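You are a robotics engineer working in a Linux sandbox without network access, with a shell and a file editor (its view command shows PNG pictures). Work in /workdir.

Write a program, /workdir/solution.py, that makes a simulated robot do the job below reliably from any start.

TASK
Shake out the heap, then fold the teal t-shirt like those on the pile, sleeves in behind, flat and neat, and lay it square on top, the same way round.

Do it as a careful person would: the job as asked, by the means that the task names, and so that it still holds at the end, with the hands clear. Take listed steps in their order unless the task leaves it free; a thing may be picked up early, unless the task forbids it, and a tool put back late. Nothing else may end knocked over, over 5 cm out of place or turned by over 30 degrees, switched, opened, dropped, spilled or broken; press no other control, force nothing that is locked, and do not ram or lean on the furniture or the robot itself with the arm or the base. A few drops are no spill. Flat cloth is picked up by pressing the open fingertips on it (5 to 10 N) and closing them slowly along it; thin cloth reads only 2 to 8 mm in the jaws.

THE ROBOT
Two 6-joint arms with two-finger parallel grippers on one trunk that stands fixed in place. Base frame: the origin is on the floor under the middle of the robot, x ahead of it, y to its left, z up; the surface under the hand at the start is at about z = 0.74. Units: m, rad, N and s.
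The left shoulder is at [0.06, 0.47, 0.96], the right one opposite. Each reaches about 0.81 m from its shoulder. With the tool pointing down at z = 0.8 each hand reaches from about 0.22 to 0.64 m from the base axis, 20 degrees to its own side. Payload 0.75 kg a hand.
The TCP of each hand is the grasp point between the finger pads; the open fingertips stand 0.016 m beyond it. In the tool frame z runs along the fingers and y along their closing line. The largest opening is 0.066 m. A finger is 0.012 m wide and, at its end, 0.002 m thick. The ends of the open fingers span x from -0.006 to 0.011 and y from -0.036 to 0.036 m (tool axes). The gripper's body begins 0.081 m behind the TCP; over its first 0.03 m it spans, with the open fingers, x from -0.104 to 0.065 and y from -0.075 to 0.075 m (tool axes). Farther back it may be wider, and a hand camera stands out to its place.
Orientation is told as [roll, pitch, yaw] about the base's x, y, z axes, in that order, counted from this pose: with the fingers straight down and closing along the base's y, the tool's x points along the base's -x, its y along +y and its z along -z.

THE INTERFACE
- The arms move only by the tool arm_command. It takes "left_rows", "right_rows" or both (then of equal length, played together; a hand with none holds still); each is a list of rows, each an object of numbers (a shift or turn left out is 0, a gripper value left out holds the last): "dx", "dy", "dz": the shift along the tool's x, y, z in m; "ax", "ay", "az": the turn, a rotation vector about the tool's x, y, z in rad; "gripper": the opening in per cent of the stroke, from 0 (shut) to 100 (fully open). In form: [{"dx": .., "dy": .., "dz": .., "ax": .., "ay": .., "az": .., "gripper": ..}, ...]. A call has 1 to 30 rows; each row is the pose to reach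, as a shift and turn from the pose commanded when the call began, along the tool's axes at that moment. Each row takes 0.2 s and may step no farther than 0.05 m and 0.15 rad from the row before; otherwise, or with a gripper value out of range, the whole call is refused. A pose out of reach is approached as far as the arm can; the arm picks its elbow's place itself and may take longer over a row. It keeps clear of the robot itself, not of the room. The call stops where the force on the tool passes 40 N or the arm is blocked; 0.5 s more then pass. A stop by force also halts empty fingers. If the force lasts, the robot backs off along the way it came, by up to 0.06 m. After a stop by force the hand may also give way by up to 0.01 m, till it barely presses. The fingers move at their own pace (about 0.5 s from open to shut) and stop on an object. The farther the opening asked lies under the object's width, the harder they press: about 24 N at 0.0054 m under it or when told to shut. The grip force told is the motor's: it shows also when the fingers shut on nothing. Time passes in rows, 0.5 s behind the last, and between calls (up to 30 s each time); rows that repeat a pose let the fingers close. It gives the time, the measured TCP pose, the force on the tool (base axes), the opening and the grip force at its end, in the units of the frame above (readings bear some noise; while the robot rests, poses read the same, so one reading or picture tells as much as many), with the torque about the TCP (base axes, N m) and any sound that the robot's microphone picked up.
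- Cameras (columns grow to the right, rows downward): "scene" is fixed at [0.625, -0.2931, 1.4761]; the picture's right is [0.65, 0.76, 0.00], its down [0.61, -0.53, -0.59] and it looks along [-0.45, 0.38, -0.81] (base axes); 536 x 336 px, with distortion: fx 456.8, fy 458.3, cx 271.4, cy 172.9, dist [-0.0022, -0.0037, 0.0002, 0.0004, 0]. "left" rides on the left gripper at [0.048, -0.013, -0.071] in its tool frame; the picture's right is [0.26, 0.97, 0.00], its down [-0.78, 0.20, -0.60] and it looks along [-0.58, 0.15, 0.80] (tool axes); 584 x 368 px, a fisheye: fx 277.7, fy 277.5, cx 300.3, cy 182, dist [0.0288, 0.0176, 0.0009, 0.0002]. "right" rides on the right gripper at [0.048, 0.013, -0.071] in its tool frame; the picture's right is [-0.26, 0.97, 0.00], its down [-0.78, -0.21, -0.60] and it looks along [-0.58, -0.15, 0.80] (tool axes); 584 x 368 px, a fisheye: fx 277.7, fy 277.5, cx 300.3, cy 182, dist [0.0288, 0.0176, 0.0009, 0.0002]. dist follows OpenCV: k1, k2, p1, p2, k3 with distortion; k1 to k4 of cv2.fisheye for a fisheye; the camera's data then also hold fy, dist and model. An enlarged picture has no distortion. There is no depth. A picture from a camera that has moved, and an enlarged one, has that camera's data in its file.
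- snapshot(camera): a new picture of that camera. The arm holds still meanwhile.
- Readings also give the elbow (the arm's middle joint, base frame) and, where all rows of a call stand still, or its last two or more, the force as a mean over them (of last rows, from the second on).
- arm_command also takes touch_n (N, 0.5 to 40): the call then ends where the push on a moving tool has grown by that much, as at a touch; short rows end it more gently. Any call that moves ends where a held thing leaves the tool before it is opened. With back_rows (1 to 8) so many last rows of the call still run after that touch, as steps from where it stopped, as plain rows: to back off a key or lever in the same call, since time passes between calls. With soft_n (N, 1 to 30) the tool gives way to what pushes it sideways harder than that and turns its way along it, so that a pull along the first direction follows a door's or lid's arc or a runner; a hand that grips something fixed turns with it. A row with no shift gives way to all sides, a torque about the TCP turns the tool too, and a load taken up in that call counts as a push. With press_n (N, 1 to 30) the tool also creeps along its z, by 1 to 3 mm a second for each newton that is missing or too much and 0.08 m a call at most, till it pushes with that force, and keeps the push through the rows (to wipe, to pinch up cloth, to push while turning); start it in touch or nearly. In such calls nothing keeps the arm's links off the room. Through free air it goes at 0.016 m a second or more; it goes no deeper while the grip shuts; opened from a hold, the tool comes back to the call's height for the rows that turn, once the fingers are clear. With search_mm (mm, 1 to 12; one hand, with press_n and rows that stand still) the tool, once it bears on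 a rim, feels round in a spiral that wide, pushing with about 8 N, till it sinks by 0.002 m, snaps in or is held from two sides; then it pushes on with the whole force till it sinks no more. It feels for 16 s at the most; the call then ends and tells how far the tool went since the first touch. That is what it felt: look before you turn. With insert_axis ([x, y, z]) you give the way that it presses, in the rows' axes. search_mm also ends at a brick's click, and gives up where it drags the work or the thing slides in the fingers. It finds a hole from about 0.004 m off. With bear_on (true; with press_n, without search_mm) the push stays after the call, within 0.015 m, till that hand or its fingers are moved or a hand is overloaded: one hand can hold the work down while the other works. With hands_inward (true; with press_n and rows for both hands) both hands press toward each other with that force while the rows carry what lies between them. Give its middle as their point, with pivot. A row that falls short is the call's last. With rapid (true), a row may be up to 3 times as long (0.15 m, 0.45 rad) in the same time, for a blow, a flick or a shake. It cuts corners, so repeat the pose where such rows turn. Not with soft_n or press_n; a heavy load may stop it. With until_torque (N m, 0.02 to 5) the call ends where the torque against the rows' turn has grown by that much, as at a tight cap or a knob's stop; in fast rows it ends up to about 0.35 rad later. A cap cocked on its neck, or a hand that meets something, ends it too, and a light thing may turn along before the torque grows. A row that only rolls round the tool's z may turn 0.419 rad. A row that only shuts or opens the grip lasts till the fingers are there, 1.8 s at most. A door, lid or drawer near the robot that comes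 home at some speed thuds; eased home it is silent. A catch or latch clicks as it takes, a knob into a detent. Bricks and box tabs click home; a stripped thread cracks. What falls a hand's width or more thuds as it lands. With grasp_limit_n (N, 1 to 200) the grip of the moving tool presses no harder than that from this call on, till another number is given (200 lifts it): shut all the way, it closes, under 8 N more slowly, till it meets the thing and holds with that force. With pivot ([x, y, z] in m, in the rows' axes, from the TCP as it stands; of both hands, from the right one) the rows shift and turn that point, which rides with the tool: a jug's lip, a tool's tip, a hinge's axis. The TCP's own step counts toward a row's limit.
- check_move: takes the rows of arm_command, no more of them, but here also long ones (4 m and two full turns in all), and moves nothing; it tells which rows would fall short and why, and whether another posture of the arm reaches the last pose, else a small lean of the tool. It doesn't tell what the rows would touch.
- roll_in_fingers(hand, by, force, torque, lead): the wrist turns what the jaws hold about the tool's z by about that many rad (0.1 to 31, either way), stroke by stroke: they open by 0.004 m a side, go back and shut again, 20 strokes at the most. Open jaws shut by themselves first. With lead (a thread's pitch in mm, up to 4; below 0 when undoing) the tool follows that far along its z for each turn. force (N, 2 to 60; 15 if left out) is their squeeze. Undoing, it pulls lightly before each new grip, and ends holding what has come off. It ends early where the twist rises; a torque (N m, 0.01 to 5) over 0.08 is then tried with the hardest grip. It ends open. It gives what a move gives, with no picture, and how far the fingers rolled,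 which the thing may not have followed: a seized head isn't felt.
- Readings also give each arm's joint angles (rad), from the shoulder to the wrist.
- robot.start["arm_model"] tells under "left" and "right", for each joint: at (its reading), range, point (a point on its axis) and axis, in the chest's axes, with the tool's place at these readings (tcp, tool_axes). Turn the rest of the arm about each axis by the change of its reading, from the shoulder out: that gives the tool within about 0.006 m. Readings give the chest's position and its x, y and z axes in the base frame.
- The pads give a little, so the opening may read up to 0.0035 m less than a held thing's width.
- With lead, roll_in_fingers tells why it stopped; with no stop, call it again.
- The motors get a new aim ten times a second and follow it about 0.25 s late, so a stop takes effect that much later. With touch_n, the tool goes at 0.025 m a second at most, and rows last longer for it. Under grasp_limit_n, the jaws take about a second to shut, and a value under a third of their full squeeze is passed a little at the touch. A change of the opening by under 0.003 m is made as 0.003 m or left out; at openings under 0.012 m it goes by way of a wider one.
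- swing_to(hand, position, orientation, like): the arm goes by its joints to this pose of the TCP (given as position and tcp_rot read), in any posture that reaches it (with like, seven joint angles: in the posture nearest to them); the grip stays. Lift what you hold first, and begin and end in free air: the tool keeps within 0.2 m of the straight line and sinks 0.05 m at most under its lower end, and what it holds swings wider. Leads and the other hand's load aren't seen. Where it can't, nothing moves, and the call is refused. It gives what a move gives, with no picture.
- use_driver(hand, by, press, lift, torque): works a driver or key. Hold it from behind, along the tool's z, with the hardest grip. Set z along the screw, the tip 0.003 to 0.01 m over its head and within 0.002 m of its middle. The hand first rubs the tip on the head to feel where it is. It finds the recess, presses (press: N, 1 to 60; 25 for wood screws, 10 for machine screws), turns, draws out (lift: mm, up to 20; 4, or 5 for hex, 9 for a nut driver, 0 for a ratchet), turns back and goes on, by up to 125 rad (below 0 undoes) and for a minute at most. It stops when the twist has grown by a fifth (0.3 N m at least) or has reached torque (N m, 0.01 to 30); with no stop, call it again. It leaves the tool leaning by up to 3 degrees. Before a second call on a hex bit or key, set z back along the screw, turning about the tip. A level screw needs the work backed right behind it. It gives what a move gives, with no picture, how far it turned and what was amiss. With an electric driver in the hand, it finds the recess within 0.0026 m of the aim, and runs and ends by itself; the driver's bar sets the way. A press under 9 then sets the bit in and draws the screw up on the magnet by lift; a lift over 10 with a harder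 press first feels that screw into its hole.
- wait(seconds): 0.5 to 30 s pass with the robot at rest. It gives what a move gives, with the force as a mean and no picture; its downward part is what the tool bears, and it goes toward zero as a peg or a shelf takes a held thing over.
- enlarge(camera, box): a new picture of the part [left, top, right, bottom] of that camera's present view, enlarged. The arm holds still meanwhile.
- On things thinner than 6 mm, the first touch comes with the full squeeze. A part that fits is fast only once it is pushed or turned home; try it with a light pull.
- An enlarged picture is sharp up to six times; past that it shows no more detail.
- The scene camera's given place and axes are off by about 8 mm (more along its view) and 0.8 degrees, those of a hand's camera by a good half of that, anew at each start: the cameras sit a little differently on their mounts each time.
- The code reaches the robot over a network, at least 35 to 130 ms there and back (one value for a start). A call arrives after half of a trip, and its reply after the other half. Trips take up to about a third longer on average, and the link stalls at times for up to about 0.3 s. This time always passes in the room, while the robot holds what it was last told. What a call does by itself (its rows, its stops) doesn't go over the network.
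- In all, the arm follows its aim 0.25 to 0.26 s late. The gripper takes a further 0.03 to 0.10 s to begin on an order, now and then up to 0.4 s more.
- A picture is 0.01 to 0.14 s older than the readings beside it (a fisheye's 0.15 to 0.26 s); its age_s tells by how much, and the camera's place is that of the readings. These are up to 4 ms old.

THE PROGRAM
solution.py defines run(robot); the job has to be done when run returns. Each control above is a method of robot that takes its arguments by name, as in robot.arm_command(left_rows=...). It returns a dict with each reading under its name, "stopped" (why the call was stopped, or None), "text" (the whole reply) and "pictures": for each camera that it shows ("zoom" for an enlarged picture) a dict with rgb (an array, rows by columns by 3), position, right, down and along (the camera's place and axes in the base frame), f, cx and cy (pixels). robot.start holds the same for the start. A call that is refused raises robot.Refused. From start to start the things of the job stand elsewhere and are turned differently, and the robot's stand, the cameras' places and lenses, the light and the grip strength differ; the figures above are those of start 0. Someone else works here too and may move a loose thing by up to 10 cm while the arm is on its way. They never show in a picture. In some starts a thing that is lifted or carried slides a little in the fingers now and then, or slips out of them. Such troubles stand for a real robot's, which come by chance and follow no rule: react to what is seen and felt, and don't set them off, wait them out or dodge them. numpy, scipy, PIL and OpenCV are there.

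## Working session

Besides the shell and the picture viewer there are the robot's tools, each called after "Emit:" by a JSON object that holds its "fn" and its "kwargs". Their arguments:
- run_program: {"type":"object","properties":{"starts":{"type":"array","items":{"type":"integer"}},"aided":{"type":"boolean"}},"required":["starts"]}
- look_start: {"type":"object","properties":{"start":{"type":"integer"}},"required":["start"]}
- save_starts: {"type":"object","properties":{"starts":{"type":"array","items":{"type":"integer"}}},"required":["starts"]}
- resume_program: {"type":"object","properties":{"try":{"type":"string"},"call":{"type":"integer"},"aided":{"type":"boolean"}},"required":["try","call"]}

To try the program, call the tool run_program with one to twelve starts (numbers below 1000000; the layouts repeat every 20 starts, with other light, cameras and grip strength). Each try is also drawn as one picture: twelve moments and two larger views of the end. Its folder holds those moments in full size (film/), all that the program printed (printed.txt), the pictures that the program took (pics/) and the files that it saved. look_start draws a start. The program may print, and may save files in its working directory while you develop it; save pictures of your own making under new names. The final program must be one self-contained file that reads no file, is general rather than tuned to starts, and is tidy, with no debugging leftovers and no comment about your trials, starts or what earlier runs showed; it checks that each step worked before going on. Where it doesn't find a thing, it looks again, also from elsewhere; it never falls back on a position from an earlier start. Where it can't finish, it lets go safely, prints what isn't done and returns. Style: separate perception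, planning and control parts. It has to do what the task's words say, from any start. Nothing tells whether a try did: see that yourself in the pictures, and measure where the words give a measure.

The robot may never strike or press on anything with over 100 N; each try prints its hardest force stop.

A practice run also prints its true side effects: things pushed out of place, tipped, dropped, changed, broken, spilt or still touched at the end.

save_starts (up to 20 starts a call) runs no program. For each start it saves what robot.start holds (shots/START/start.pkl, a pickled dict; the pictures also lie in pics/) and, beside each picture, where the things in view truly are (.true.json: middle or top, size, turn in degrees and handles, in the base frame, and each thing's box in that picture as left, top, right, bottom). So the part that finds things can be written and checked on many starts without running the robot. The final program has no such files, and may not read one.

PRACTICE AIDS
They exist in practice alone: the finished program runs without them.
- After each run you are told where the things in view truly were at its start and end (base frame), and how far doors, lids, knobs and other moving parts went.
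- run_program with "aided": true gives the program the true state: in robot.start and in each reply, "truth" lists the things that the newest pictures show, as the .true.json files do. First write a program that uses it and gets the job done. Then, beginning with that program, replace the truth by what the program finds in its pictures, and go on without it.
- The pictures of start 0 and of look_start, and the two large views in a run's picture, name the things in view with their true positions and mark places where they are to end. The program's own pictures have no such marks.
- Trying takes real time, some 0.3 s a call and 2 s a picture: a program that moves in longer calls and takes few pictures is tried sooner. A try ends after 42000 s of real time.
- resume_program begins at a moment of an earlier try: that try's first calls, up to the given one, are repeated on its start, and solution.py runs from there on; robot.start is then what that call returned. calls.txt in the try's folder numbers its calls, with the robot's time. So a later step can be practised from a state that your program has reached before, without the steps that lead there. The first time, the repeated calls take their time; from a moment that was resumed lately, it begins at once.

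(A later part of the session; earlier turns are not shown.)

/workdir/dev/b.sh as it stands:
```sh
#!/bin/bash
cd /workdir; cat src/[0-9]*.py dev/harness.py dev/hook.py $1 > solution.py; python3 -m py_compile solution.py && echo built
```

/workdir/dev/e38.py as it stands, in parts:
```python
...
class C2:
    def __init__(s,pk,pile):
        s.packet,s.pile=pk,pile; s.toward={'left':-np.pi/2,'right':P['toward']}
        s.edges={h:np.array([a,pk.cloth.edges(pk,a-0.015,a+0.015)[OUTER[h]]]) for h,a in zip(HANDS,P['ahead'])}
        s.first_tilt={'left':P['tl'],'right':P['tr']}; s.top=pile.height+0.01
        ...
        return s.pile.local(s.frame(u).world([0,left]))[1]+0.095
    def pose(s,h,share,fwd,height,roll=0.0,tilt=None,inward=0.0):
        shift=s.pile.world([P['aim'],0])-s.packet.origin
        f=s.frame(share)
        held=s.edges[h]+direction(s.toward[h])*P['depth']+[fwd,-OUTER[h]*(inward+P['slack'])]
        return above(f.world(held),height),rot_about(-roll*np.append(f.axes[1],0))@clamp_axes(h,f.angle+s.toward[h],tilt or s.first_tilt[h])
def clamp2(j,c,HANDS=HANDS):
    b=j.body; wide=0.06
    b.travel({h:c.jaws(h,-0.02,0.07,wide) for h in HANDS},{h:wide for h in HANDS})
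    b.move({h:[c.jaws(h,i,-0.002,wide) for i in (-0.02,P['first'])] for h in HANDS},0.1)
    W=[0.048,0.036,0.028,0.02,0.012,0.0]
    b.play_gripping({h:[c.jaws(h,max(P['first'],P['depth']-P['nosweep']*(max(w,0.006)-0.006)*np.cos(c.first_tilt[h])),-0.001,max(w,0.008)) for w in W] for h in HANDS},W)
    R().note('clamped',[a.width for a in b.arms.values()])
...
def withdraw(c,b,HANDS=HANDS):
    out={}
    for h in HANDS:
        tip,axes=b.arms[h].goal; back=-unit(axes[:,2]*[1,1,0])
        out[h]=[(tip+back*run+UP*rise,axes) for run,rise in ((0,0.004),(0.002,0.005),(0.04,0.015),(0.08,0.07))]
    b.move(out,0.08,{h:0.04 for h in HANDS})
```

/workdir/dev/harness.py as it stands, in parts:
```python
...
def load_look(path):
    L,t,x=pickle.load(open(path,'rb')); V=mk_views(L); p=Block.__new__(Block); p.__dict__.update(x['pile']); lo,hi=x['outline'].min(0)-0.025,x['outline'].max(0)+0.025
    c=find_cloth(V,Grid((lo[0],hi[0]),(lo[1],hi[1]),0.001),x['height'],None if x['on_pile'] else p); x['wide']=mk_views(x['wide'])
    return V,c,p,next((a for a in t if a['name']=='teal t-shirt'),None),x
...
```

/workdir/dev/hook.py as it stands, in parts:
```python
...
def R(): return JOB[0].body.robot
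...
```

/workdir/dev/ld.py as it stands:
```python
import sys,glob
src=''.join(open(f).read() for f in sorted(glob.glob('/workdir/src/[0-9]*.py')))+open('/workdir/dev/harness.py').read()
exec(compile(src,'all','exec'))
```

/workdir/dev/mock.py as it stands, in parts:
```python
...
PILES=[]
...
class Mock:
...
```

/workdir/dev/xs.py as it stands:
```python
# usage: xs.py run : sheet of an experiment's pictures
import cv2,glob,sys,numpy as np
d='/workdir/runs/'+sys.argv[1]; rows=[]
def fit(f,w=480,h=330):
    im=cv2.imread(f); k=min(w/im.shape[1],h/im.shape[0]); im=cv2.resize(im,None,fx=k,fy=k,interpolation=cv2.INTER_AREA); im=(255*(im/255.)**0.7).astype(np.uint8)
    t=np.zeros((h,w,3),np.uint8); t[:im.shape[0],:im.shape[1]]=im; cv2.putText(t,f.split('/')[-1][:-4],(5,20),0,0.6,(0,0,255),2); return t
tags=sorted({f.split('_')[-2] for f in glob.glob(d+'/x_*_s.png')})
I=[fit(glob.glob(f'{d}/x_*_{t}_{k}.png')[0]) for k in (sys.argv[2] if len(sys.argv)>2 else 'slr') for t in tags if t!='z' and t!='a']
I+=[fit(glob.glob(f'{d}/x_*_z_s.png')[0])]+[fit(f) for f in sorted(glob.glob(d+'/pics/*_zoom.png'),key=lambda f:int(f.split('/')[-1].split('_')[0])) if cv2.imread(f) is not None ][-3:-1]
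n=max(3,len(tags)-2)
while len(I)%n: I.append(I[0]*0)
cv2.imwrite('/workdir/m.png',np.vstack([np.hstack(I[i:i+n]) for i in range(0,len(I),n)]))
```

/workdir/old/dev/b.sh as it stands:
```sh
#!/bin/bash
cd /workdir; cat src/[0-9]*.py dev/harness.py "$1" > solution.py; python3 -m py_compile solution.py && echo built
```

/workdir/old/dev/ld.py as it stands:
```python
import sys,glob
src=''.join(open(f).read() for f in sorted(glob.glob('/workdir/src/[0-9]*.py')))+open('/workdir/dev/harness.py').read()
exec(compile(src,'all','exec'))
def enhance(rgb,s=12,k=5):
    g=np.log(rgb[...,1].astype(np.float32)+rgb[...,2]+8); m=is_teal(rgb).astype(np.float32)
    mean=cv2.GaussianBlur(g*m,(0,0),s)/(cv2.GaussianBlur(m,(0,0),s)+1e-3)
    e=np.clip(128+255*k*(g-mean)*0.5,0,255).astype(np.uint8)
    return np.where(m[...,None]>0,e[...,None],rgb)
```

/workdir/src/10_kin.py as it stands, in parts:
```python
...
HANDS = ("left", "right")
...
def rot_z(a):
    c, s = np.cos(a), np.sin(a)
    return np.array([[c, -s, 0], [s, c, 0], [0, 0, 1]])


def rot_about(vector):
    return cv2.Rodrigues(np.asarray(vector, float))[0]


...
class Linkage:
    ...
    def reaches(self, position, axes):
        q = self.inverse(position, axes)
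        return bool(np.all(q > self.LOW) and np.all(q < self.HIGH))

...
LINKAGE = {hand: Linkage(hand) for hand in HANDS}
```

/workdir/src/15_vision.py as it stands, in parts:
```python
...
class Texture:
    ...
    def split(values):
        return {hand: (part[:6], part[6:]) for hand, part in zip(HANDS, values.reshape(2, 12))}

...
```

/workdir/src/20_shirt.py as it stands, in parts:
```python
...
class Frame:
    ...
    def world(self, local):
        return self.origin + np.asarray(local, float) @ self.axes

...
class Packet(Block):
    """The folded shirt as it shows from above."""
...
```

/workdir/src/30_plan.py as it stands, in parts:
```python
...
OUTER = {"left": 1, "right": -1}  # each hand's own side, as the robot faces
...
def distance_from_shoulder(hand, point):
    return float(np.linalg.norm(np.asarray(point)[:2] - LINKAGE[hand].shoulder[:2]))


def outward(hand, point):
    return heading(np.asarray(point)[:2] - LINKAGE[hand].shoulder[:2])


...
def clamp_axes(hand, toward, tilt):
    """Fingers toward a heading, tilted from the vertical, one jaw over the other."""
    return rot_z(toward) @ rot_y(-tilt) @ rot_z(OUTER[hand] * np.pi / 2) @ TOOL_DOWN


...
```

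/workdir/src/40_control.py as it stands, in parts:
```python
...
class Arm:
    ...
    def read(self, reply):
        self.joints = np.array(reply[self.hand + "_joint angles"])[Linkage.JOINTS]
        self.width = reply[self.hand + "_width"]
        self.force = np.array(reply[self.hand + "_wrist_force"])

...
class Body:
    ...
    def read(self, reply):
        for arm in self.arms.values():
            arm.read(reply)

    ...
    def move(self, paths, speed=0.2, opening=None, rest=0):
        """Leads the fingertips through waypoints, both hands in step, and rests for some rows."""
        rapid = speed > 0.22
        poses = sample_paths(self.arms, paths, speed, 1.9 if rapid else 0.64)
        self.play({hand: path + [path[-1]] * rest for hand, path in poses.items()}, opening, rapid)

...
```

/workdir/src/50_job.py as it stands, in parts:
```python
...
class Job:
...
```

Emit:
{"fn": "resume_program", "kwargs": {"try": "036_start22", "call": 240, "aided": true}}

```text
start 22: the program ran to its end; ended at 367 s after 27 calls; force stops 0; side effects: none; picture: runs/040_start22/film.png
truly, at the start (base frame, m): teal t-shirt middle [0.455, -0.054, 0.771], its own corners (two of the hem, then the upper outer ends) [[0.464, -0.014, 0.741], [0.483, -0.064, 0.742], [0.467, -0.174, 0.741], [0.399, -0.017, 0.741]], the middle of its top edge [0.455, -0.078, 0.783], 20% lying open; folded teal t-shirt middle [0.479, 0.263, 0.771], turned -107.0 degrees; folded teal t-shirt middle [0.489, 0.264, 0.75], turned -109.0 degrees
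truly, at the end (base frame, m): teal t-shirt middle [0.463, 0.247, 0.782], its own corners (two of the hem, then the upper outer ends) [[0.516, 0.29, 0.795], [0.491, 0.187, 0.775], [0.454, 0.184, 0.753], [0.512, 0.277, 0.796]], the middle of its top edge [0.587, 0.223, 0.765], 31% lying open
```

```bash
cd /workdir; grep -E '#|reach|STOP' runs/040_start22/log.txt | cut -c1-250; python3 dev/xs.py 040_start22
```

```text
  # PACKET [0.561, -0.039, 8.695, 0.235, 0.197] fill 0.983 out 0.017 print 0.001 overhang 0.321
  # P {'ahead': (-0.015, -0.04), 'toward': 1.4, 'tl': 0.66, 'tr': 0.78, 'depth': 0.026, 'first': 0.004, 'nosweep': 1.0, 'slack': 0.002, 'aim': 0.0, 'up': 0.05}
  # clamped [0.0047, 0.0043]
  # a 0.778 [-0.015, -0.001, 0.753] [[-0.109, 0.112, 0.76], [-0.096, -0.112, 0.756], [0.098, -0.102, 0.759], [0.108, 0.083, 0.753]] neck [0.114, -0.001, 0.747]
  # b 0.852 [-0.068, 0.133, 0.777] [[-0.179, 0.051, 0.757], [0.02, 0.019, 0.75], [0.053, 0.201, 0.779], [-0.103, 0.245, 0.792]] neck [0.039, 0.127, 0.743]
  # c 0.821 [0.023, -0.126, 0.775] [[-0.053, -0.23, 0.754], [0.142, -0.198, 0.75], [0.13, -0.023, 0.786], [-0.044, -0.05, 0.796]] neck [0.129, -0.09, 0.748]
  # d 0.825 [0.027, -0.107, 0.789] [[-0.002, -0.228, 0.799], [0.155, -0.153, 0.755], [0.094, 0.033, 0.789], [-0.057, -0.043, 0.805]] neck [0.133, -0.044, 0.768]
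  # LOOK 264 area 0.0551 pile [0.485, 0.264, -17.023, 0.21, 0.172, 0.032] truth [0.31, 0.819, [0.587, 0.223, 0.765]] [([0.52, 0.347], -133.0), ([0.494, 0.285], -113.0)] rss 166
  # PACKET [0.501, 0.283, -24.859, 0.21, 0.276] fill 0.95 out 0.014 print 0.021 overhang 0.088
  # z 0.819 [0.027, -0.112, 0.782] [[-0.019, -0.234, 0.755], [0.159, -0.155, 0.753], [0.094, 0.029, 0.792], [-0.056, -0.033, 0.794]] neck [0.134, -0.045, 0.765]
  # END 366.5 [([0.463, 0.247, 0.782], None), ([0.52, 0.347, 0.771], -133.0), ([0.494, 0.285, 0.75], -113.0)]
```

View /workdir/m.png

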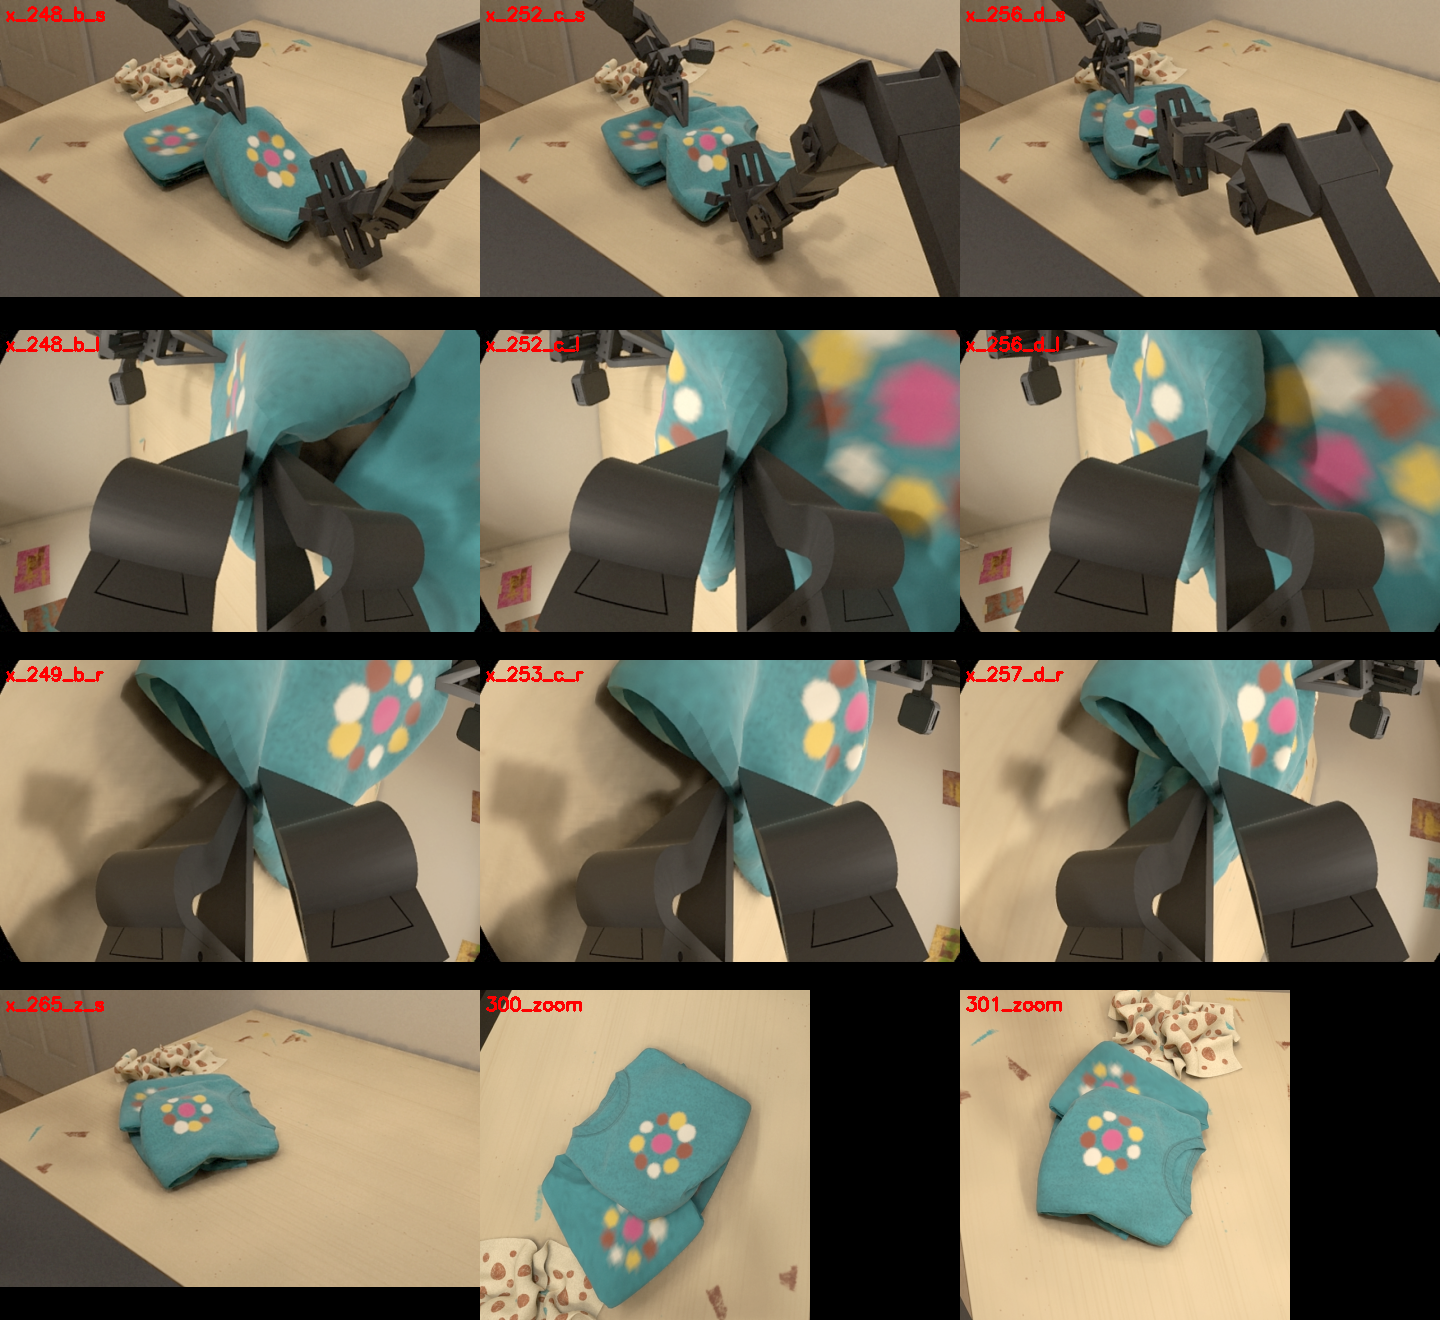

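```bash
cd /workdir && python3 - <<'EOF'
exec(''.join(open('dev/mock.py').readlines()[:7]))
for s,p in enumerate(PILES):
    p.origin=p.origin+0.004*p.axes[0]
    print(s,p.origin.round(3),round(np.degrees(p.angle)),[round(distance_from_shoulder('right',p.world([a,-0.068])),3) for a in (-0.09,-0.05,-0.015,0.04,0.07)],round(np.degrees(outward('right',p.world([0,-0.07]))-p.angle)))
EOF
```

```text
0 [0.411 0.292] 15 [0.73, 0.755, 0.778, 0.816, 0.837] 47
1 [0.454 0.253] 8 [0.716, 0.739, 0.76, 0.796, 0.816] 50
2 [0.479 0.263] -17 [0.762, 0.768, 0.775, 0.789, 0.798] 76
3 [0.474 0.243] 25 [0.712, 0.745, 0.775, 0.822, 0.848] 31
4 [0.432 0.277] 19 [0.723, 0.751, 0.777, 0.819, 0.842] 41
5 [0.475 0.277] -4 [0.757, 0.772, 0.787, 0.812, 0.828] 63
6 [0.469 0.288] -3 [0.763, 0.779, 0.794, 0.82, 0.835] 62
7 [0.422 0.251] -11 [0.72, 0.728, 0.737, 0.754, 0.765] 73
8 [0.437 0.271] -14 [0.748, 0.755, 0.762, 0.776, 0.785] 76
9 [0.392 0.261] 5 [0.701, 0.719, 0.737, 0.766, 0.784] 58
10 [0.453 0.283] 31 [0.737, 0.772, 0.803, 0.852, 0.879] 27
11 [0.416 0.291] 13 [0.732, 0.756, 0.778, 0.815, 0.835] 49
12 [0.446 0.287] -4 [0.754, 0.768, 0.781, 0.805, 0.82] 65
13 [0.429 0.278] -15 [0.754, 0.758, 0.764, 0.777, 0.785] 78
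14 [0.411 0.252] 8 [0.697, 0.718, 0.738, 0.772, 0.791] 53
15 [0.473 0.252] -16 [0.748, 0.755, 0.762, 0.777, 0.787] 75
16 [0.426 0.275] -22 [0.76, 0.76, 0.761, 0.766, 0.771] 85
17 [0.477 0.297] -9 [0.781, 0.793, 0.804, 0.825, 0.837] 69
18 [0.454 0.284] 25 [0.738, 0.77, 0.799, 0.845, 0.87] 33
19 [0.475 0.303] 0 [0.776, 0.794, 0.811, 0.839, 0.856] 59
```

```bash
cd /workdir && cat > dev/p38.py <<'EOF'
SRC=('036_start22',240)
P=dict(ahead=(0.04,0.03),toward=1.1,tl=0.66,tr=0.78,depth=0.028,first=0.004,nosweep=1.0,slack=0.002,aim=0.0,stage=0.15)
KEYS=np.array([(-0.105,0.15,0.7),(-0.105,0.125,0.7),(-0.06,0.09,0.6),(-0.02,0.05,0.4),(0,0.025,0.3),(0,0.012,0)])
def key(u): return [np.interp(u,np.arange(len(KEYS)),k) for k in KEYS.T]
def lay(c,h,u,top):
    f,z,r=key(u); return c.pose(h,1,f,top+z,r,1.1 if h=='right' else 1.0)
def experiment(j,c,b,top):
    clamp2(j,c); shot('a')
    b.move({h:[c.pose(h,0,-0.005,0.035,0.2),c.pose(h,0,-0.04,0.1,0.5,1.0),c.pose(h,0.03,-0.07,top+0.15,0.7,1.1)] for h in HANDS},0.15,rest=1); shot('b')
    b.move({h:[c.pose(h,s,-0.07-0.035*s,top+0.15,0.7,1.1) for s in (0.3,0.65,1.0)] for h in HANDS},0.15,rest=2)
    U=np.arange(0.25,5.01,0.25); n=next((i for i,u in enumerate(U) if not LINKAGE['right'].reaches(*lay(c,'right',u,top))),len(U)); R().note('reach',U[n-1])
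    b.move({h:[lay(c,h,u,top) for u in U[:n]] for h in HANDS},0.1,rest=1); shot('c')
    withdraw(c,b,['right']); shot('d')
    if n<len(U): b.move({'left':[lay(c,'left',u,top) for u in U[n:]]},0.1,rest=1)
    withdraw(c,b,['left'])
EOF
cat > dev/dry.py <<'EOF'
# dry run of an experiment on the kinematic mock
exec(''.join(l for l in open('/workdir/dev/mock.py').read().split('\nfor ')[0:1]))
exec(open('/workdir/dev/hook.py').read().split('class OutOfTime')[0].split('def _closeup')[0])
exec(open('/workdir/dev/e38.py').read())
class N:
    def note(s,*a): print(*a)
def shot(t): print('shot',t,m.bad[:3]); m.bad.clear()
m=Mock(); R=lambda:N()
V,cl,p,t,x=load_look(f'/workdir/runs/{SRC[0]}/views_{SRC[1]}.pkl'); pk=Packet(cl,np.array([1,0.]))
j=Job(m); j.eyes.pile=p; c=C2(pk,p); experiment(j,c,j.body,c.top); shot('end')
EOF
sed -n 30,40p dev/mock.py; python3 dev/dry.py
```

```text
            S={h:np.vstack([np.linspace(F[h][0],F[h][1],8),np.linspace(F[h][1],F[h][2]-0.1*F[h][3][:,2],4)]) for h in HANDS}
            d=np.linalg.norm(S['left'][:,None]-S['right'][None],axis=-1).min()
            if d<0.15: s.bad.append((s.tag,'both','near',round(d,3)))
        return s.reply()
def poly_cloth(P,step=0.002):
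    g=Grid((P[:,0].min()-0.03,P[:,0].max()+0.03),(P[:,1].min()-0.03,P[:,1].max()+0.03),step); m=g.fill(P); return Cloth(g,m,m)
def sym(P): P=np.array(P); return np.vstack([P,P[::-1]*[1,-1]])
FLAT=sym(list(NECKLINE)+[[-0.046,0.132],[-0.075,0.18],[-0.185,0.195],[-0.185,0.155],[-0.43,0.14]])
STRIP=sym(list(NECKLINE)+[[-0.03,0.09],[-0.22,0.098],[-0.43,0.085]])
class S: pass
def fake_shirt(frame,up,hem=True):Traceback (most recent call last):
  File "/workdir/dev/dry.py", line 8, in <module>
    m=Mock(); R=lambda:N()
      ^^^^
NameError: name 'Mock' is not defined. Did you mean: 'Block'?
```

```bash
cd /workdir && sed -i "2s/.*/exec(open('\/workdir\/dev\/mock.py').read().split('def poly_cloth')[0])/" dev/dry.py && python3 dev/dry.py && dev/b.sh dev/e38.py
```

```text
clamped [0.005, 0.005]
shot a [('', 'left', 'reach', array([0.596, 0.027, 0.764]), array([0.54, 1.27, 0.51, 0.61, 0.97, 0.45]), np.float64(0.0))]
shot b []
reach 1.0
shot c [('', 'right', 'reach', array([ 0.497, -0.052,  0.959]), array([ 0.66,  0.5 ,  1.92,  2.75,  0.84, -1.95]), np.float64(0.0)), ('', 'right', 'reach', array([ 0.478, -0.029,  0.959]), array([ 0.76,  0.5 ,  1.92,  2.95,  0.82, -2.08]), np.float64(0.0)), ('', 'right', 'reach', array([ 0.461, -0.003,  0.96 ]), array([ 0.87,  0.51,  1.9 , -3.12,  0.8 , -2.21]), np.float64(0.0))]
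shot d [('', 'right', 'reach', array([0.385, 0.207, 0.955]), array([ 1.3 ,  1.03,  0.89, -1.92,  0.72,  3.03]), np.float64(0.0)), ('', 'right', 'reach', array([0.373, 0.199, 0.958]), array([ 1.32,  0.97,  0.99, -1.95,  0.75,  3.09]), np.float64(0.0)), ('', 'right', 'reach', array([0.366, 0.193, 0.967]), array([ 1.33,  0.92,  1.05, -1.96,  0.77,  3.1 ]), np.float64(0.0))]
shot end []
built
```

```bash
cd /workdir && python3 - <<'EOF'
s=open('dev/e38.py').read()
s=s.replace("rot_about(-roll*np.append(f.axes[1],0))@clamp_axes(h,f.angle+s.toward[h],tilt or s.first_tilt[h])","clamp_axes(h,f.angle+s.toward[h]+turn,tilt or s.first_tilt[h])@rot_z(OUTER[h]*roll)")
s=s.replace("tilt=None,inward=0.0):","tilt=None,inward=0.0,turn=0.0):").replace("s.toward={'left':-np.pi/2,","s.toward={'left':P.get('toward_l',-np.pi/2),")
open('dev/e38.py','w').write(s)
EOF
sed -i "s/toward=1.1,/toward=1.1,toward_l=-1.25,/" dev/p38.py; sed -i "s/return c.pose(h,1,f,top+z,r,1.1 if h=='right' else 1.0)/return c.pose(h,1,f,top+z,r,1.05 if h=='right' else 1.0,turn=0.3*(h=='right'))/; s/c.pose(h,s,-0.07-0.035\*s,top+0.15,0.7,1.1)/c.pose(h,s,-0.07-0.035*s,top+0.15,0.7,1.05,turn=0.3*s*(h=='right'))/" dev/p38.py; cat >> dev/dry.py <<'EOF'
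for h in HANDS: print(h,c.pose(h,0,0,0.1,0)[1].round(2).T,c.pose(h,0,0,0.1,0.7)[1].round(2).T)
EOF
python3 dev/dry.py
```

```text
clamped [0.005, 0.005]
shot a []
shot b []
reach 2.25
shot c [('', 'right', 'jump', array([0.412, 0.106, 0.956]), array([ 0.06,  0.05, -0.08, -1.69, -0.01,  1.74]))]
shot d []
shot end []
left [[-0.89 -0.46 -0.  ]
 [-0.36  0.7  -0.61]
 [ 0.28 -0.55 -0.79]] [[-0.91  0.11 -0.39]
 [ 0.3   0.83 -0.47]
 [ 0.28 -0.55 -0.79]]
right [[-0.95  0.31 -0.  ]
 [ 0.22  0.68  0.7 ]
 [ 0.22  0.67 -0.71]] [[-0.87 -0.19 -0.45]
 [-0.44  0.72  0.54]
 [ 0.22  0.67 -0.71]]
```

```bash
cd /workdir && sed -i "s/1.05 if h=='right' else 1.0,turn/np.interp(u,[0.5,2],[0.85,1.1]) if h=='right' else 1.0,turn/; s/top+0.15,0.7,1.05,turn/top+0.15,0.7,0.85,turn/; s/top+0.15,0.7,1.1)\]/top+0.15,0.7,0.85)]/; s/0.1,0.5,1.0)/0.1,0.5,0.85)/" dev/p38.py; python3 dev/dry.py | head -6; dev/b.sh dev/e38.py
```

```text
clamped [0.005, 0.005]
shot a []
shot b []
reach 5.0
shot c []
shot d []
built
```

```bash
cd /workdir && ls && ls src dev && wc -l src/*.py && cat dev/p38.py && cat dev/e38.py
```

```text
__pycache__
dev
m.png
m1.png
m16.png
m2.png
old
pics
runs
shots
solution.py
src
start0
dev:
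b.sh
base0.py
cal1.py
choose_cal.py
choose_views.py
dry.py
e.py
e1.py
e37.py
e38.py
fm.pkl
harness.py
hmap.py
hook.py
kin.py
ld.py
lib1.py
mock.py
mon.sh
mont.py
p37.py
p38.py
sag.py
sheet.py
show.sh
v35.py
v36.py
viz.py
widths.py
xs.py

src:
10_kin.py
15_vision.py
20_shirt.py
30_plan.py
40_control.py
45_hands.py
50_job.py
  152 src/10_kin.py
  224 src/15_vision.py
  357 src/20_shirt.py
  407 src/30_plan.py
  196 src/40_control.py
  245 src/45_hands.py
  113 src/50_job.py
 1694 total
SRC=('036_start22',240)
P=dict(ahead=(0.04,0.03),toward=1.1,toward_l=-1.25,tl=0.66,tr=0.78,depth=0.028,first=0.004,nosweep=1.0,slack=0.002,aim=0.0,stage=0.15)
KEYS=np.array([(-0.105,0.15,0.7),(-0.105,0.125,0.7),(-0.06,0.09,0.6),(-0.02,0.05,0.4),(0,0.025,0.3),(0,0.012,0)])
def key(u): return [np.interp(u,np.arange(len(KEYS)),k) for k in KEYS.T]
def lay(c,h,u,top):
    f,z,r=key(u); return c.pose(h,1,f,top+z,r,np.interp(u,[0.5,2],[0.85,1.1]) if h=='right' else 1.0,turn=0.3*(h=='right'))
def experiment(j,c,b,top):
    clamp2(j,c); shot('a')
    b.move({h:[c.pose(h,0,-0.005,0.035,0.2),c.pose(h,0,-0.04,0.1,0.5,0.85),c.pose(h,0.03,-0.07,top+0.15,0.7,0.85)] for h in HANDS},0.15,rest=1); shot('b')
    b.move({h:[c.pose(h,s,-0.07-0.035*s,top+0.15,0.7,0.85,turn=0.3*s*(h=='right')) for s in (0.3,0.65,1.0)] for h in HANDS},0.15,rest=2)
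    U=np.arange(0.25,5.01,0.25); n=next((i for i,u in enumerate(U) if not LINKAGE['right'].reaches(*lay(c,'right',u,top))),len(U)); R().note('reach',U[n-1])
    b.move({h:[lay(c,h,u,top) for u in U[:n]] for h in HANDS},0.1,rest=1); shot('c')
    withdraw(c,b,['right']); shot('d')
    if n<len(U): b.move({'left':[lay(c,'left',u,top) for u in U[n:]]},0.1,rest=1)
    withdraw(c,b,['left'])
import glob
exec(open('/workdir/dev/p38.py').read())
def shot(tag):
    r=R()
    o=r.enlarge(camera='scene',box=[60,100,400,336]); cv2.imwrite(f'x_{r.n}_{tag}_s.png',o['pictures']['zoom']['rgb'][...,::-1])
    for h in HANDS: cv2.imwrite(f'x_{r.n}_{tag}_{h[0]}.png',r.snapshot(camera=h)['pictures'][h]['rgb'][...,::-1])
    t=r.shirt(); p=[x for k,x in r.things.items() if k.startswith('folded') and x['centre'][2]>0.76]
    F=Frame(p[0]['centre'][:2],np.radians(p[0]['yaw']+90)) if p and t['centre'][1]>0.12 else KEEP['pk']
    loc=lambda q:r3([*F.local(q[:2]),q[2]])
    r.note(tag,t.get('top_z'),loc(t.get('centre')),[loc(q) for q in t.get('corners')],'neck',loc(t.get('neck')))
class C2:
    def __init__(s,pk,pile):
        s.packet,s.pile=pk,pile; s.toward={'left':P.get('toward_l',-np.pi/2),'right':P['toward']}
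        s.edges={h:np.array([a,pk.cloth.edges(pk,a-0.015,a+0.015)[OUTER[h]]]) for h,a in zip(HANDS,P['ahead'])}
        s.first_tilt={'left':P['tl'],'right':P['tr']}; s.top=pile.height+0.01
    jaws=Carry.jaws
    def frame(s,u):
        end=s.pile.world([P['aim'],P.get('aim_left',0)]); mid=end-s.pile.axes[1]*P.get('stage',0.17)
        return Frame((1-u)**2*s.packet.origin+2*u*(1-u)*mid+u*u*end,s.packet.angle+min(1,u/0.6)*wrap(s.pile.angle-s.packet.angle))
    def over(s,u,left):
        return s.pile.local(s.frame(u).world([0,left]))[1]+0.095
    def pose(s,h,share,fwd,height,roll=0.0,tilt=None,inward=0.0,turn=0.0):
        shift=s.pile.world([P['aim'],0])-s.packet.origin
        f=s.frame(share)
        held=s.edges[h]+direction(s.toward[h])*P['depth']+[fwd,-OUTER[h]*(inward+P['slack'])]
        return above(f.world(held),height),clamp_axes(h,f.angle+s.toward[h]+turn,tilt or s.first_tilt[h])@rot_z(OUTER[h]*roll)
def clamp2(j,c,HANDS=HANDS):
    b=j.body; wide=0.06
    b.travel({h:c.jaws(h,-0.02,0.07,wide) for h in HANDS},{h:wide for h in HANDS})
    b.move({h:[c.jaws(h,i,-0.002,wide) for i in (-0.02,P['first'])] for h in HANDS},0.1)
    W=[0.048,0.036,0.028,0.02,0.012,0.0]
    b.play_gripping({h:[c.jaws(h,max(P['first'],P['depth']-P['nosweep']*(max(w,0.006)-0.006)*np.cos(c.first_tilt[h])),-0.001,max(w,0.008)) for w in W] for h in HANDS},W)
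    R().note('clamped',[a.width for a in b.arms.values()])
def run(robot):
    j=load_job(robot,*SRC); r=R(); V,cl,p,t,x=load_look(f'/workdir/runs/{SRC[0]}/views_{SRC[1]}.pkl')
    pk=KEEP['pk']=Packet(cl,np.array([1,0.])); pile=j.eyes.pile; c=C2(pk,pile); b=j.body; r.note('P',P)
    experiment(j,c,b,c.top)
    del KEEP['pk']; views=j.eyes.overlook(); Packet(j.eyes.close_up(views,pile.corners(0.04),pile.height+0.022)[1],pile.axes[0]); KEEP['pk']=pile; shot('z')
    r.note('END',r.clock,[(x['centre'],x.get('yaw')) for x in r.things.values()])
def withdraw(c,b,HANDS=HANDS):
    out={}
    for h in HANDS:
        tip,axes=b.arms[h].goal; back=-unit(axes[:,2]*[1,1,0])
        out[h]=[(tip+back*run+UP*rise,axes) for run,rise in ((0,0.004),(0.002,0.005),(0.04,0.015),(0.08,0.07))]
    b.move(out,0.08,{h:0.04 for h in HANDS})
```

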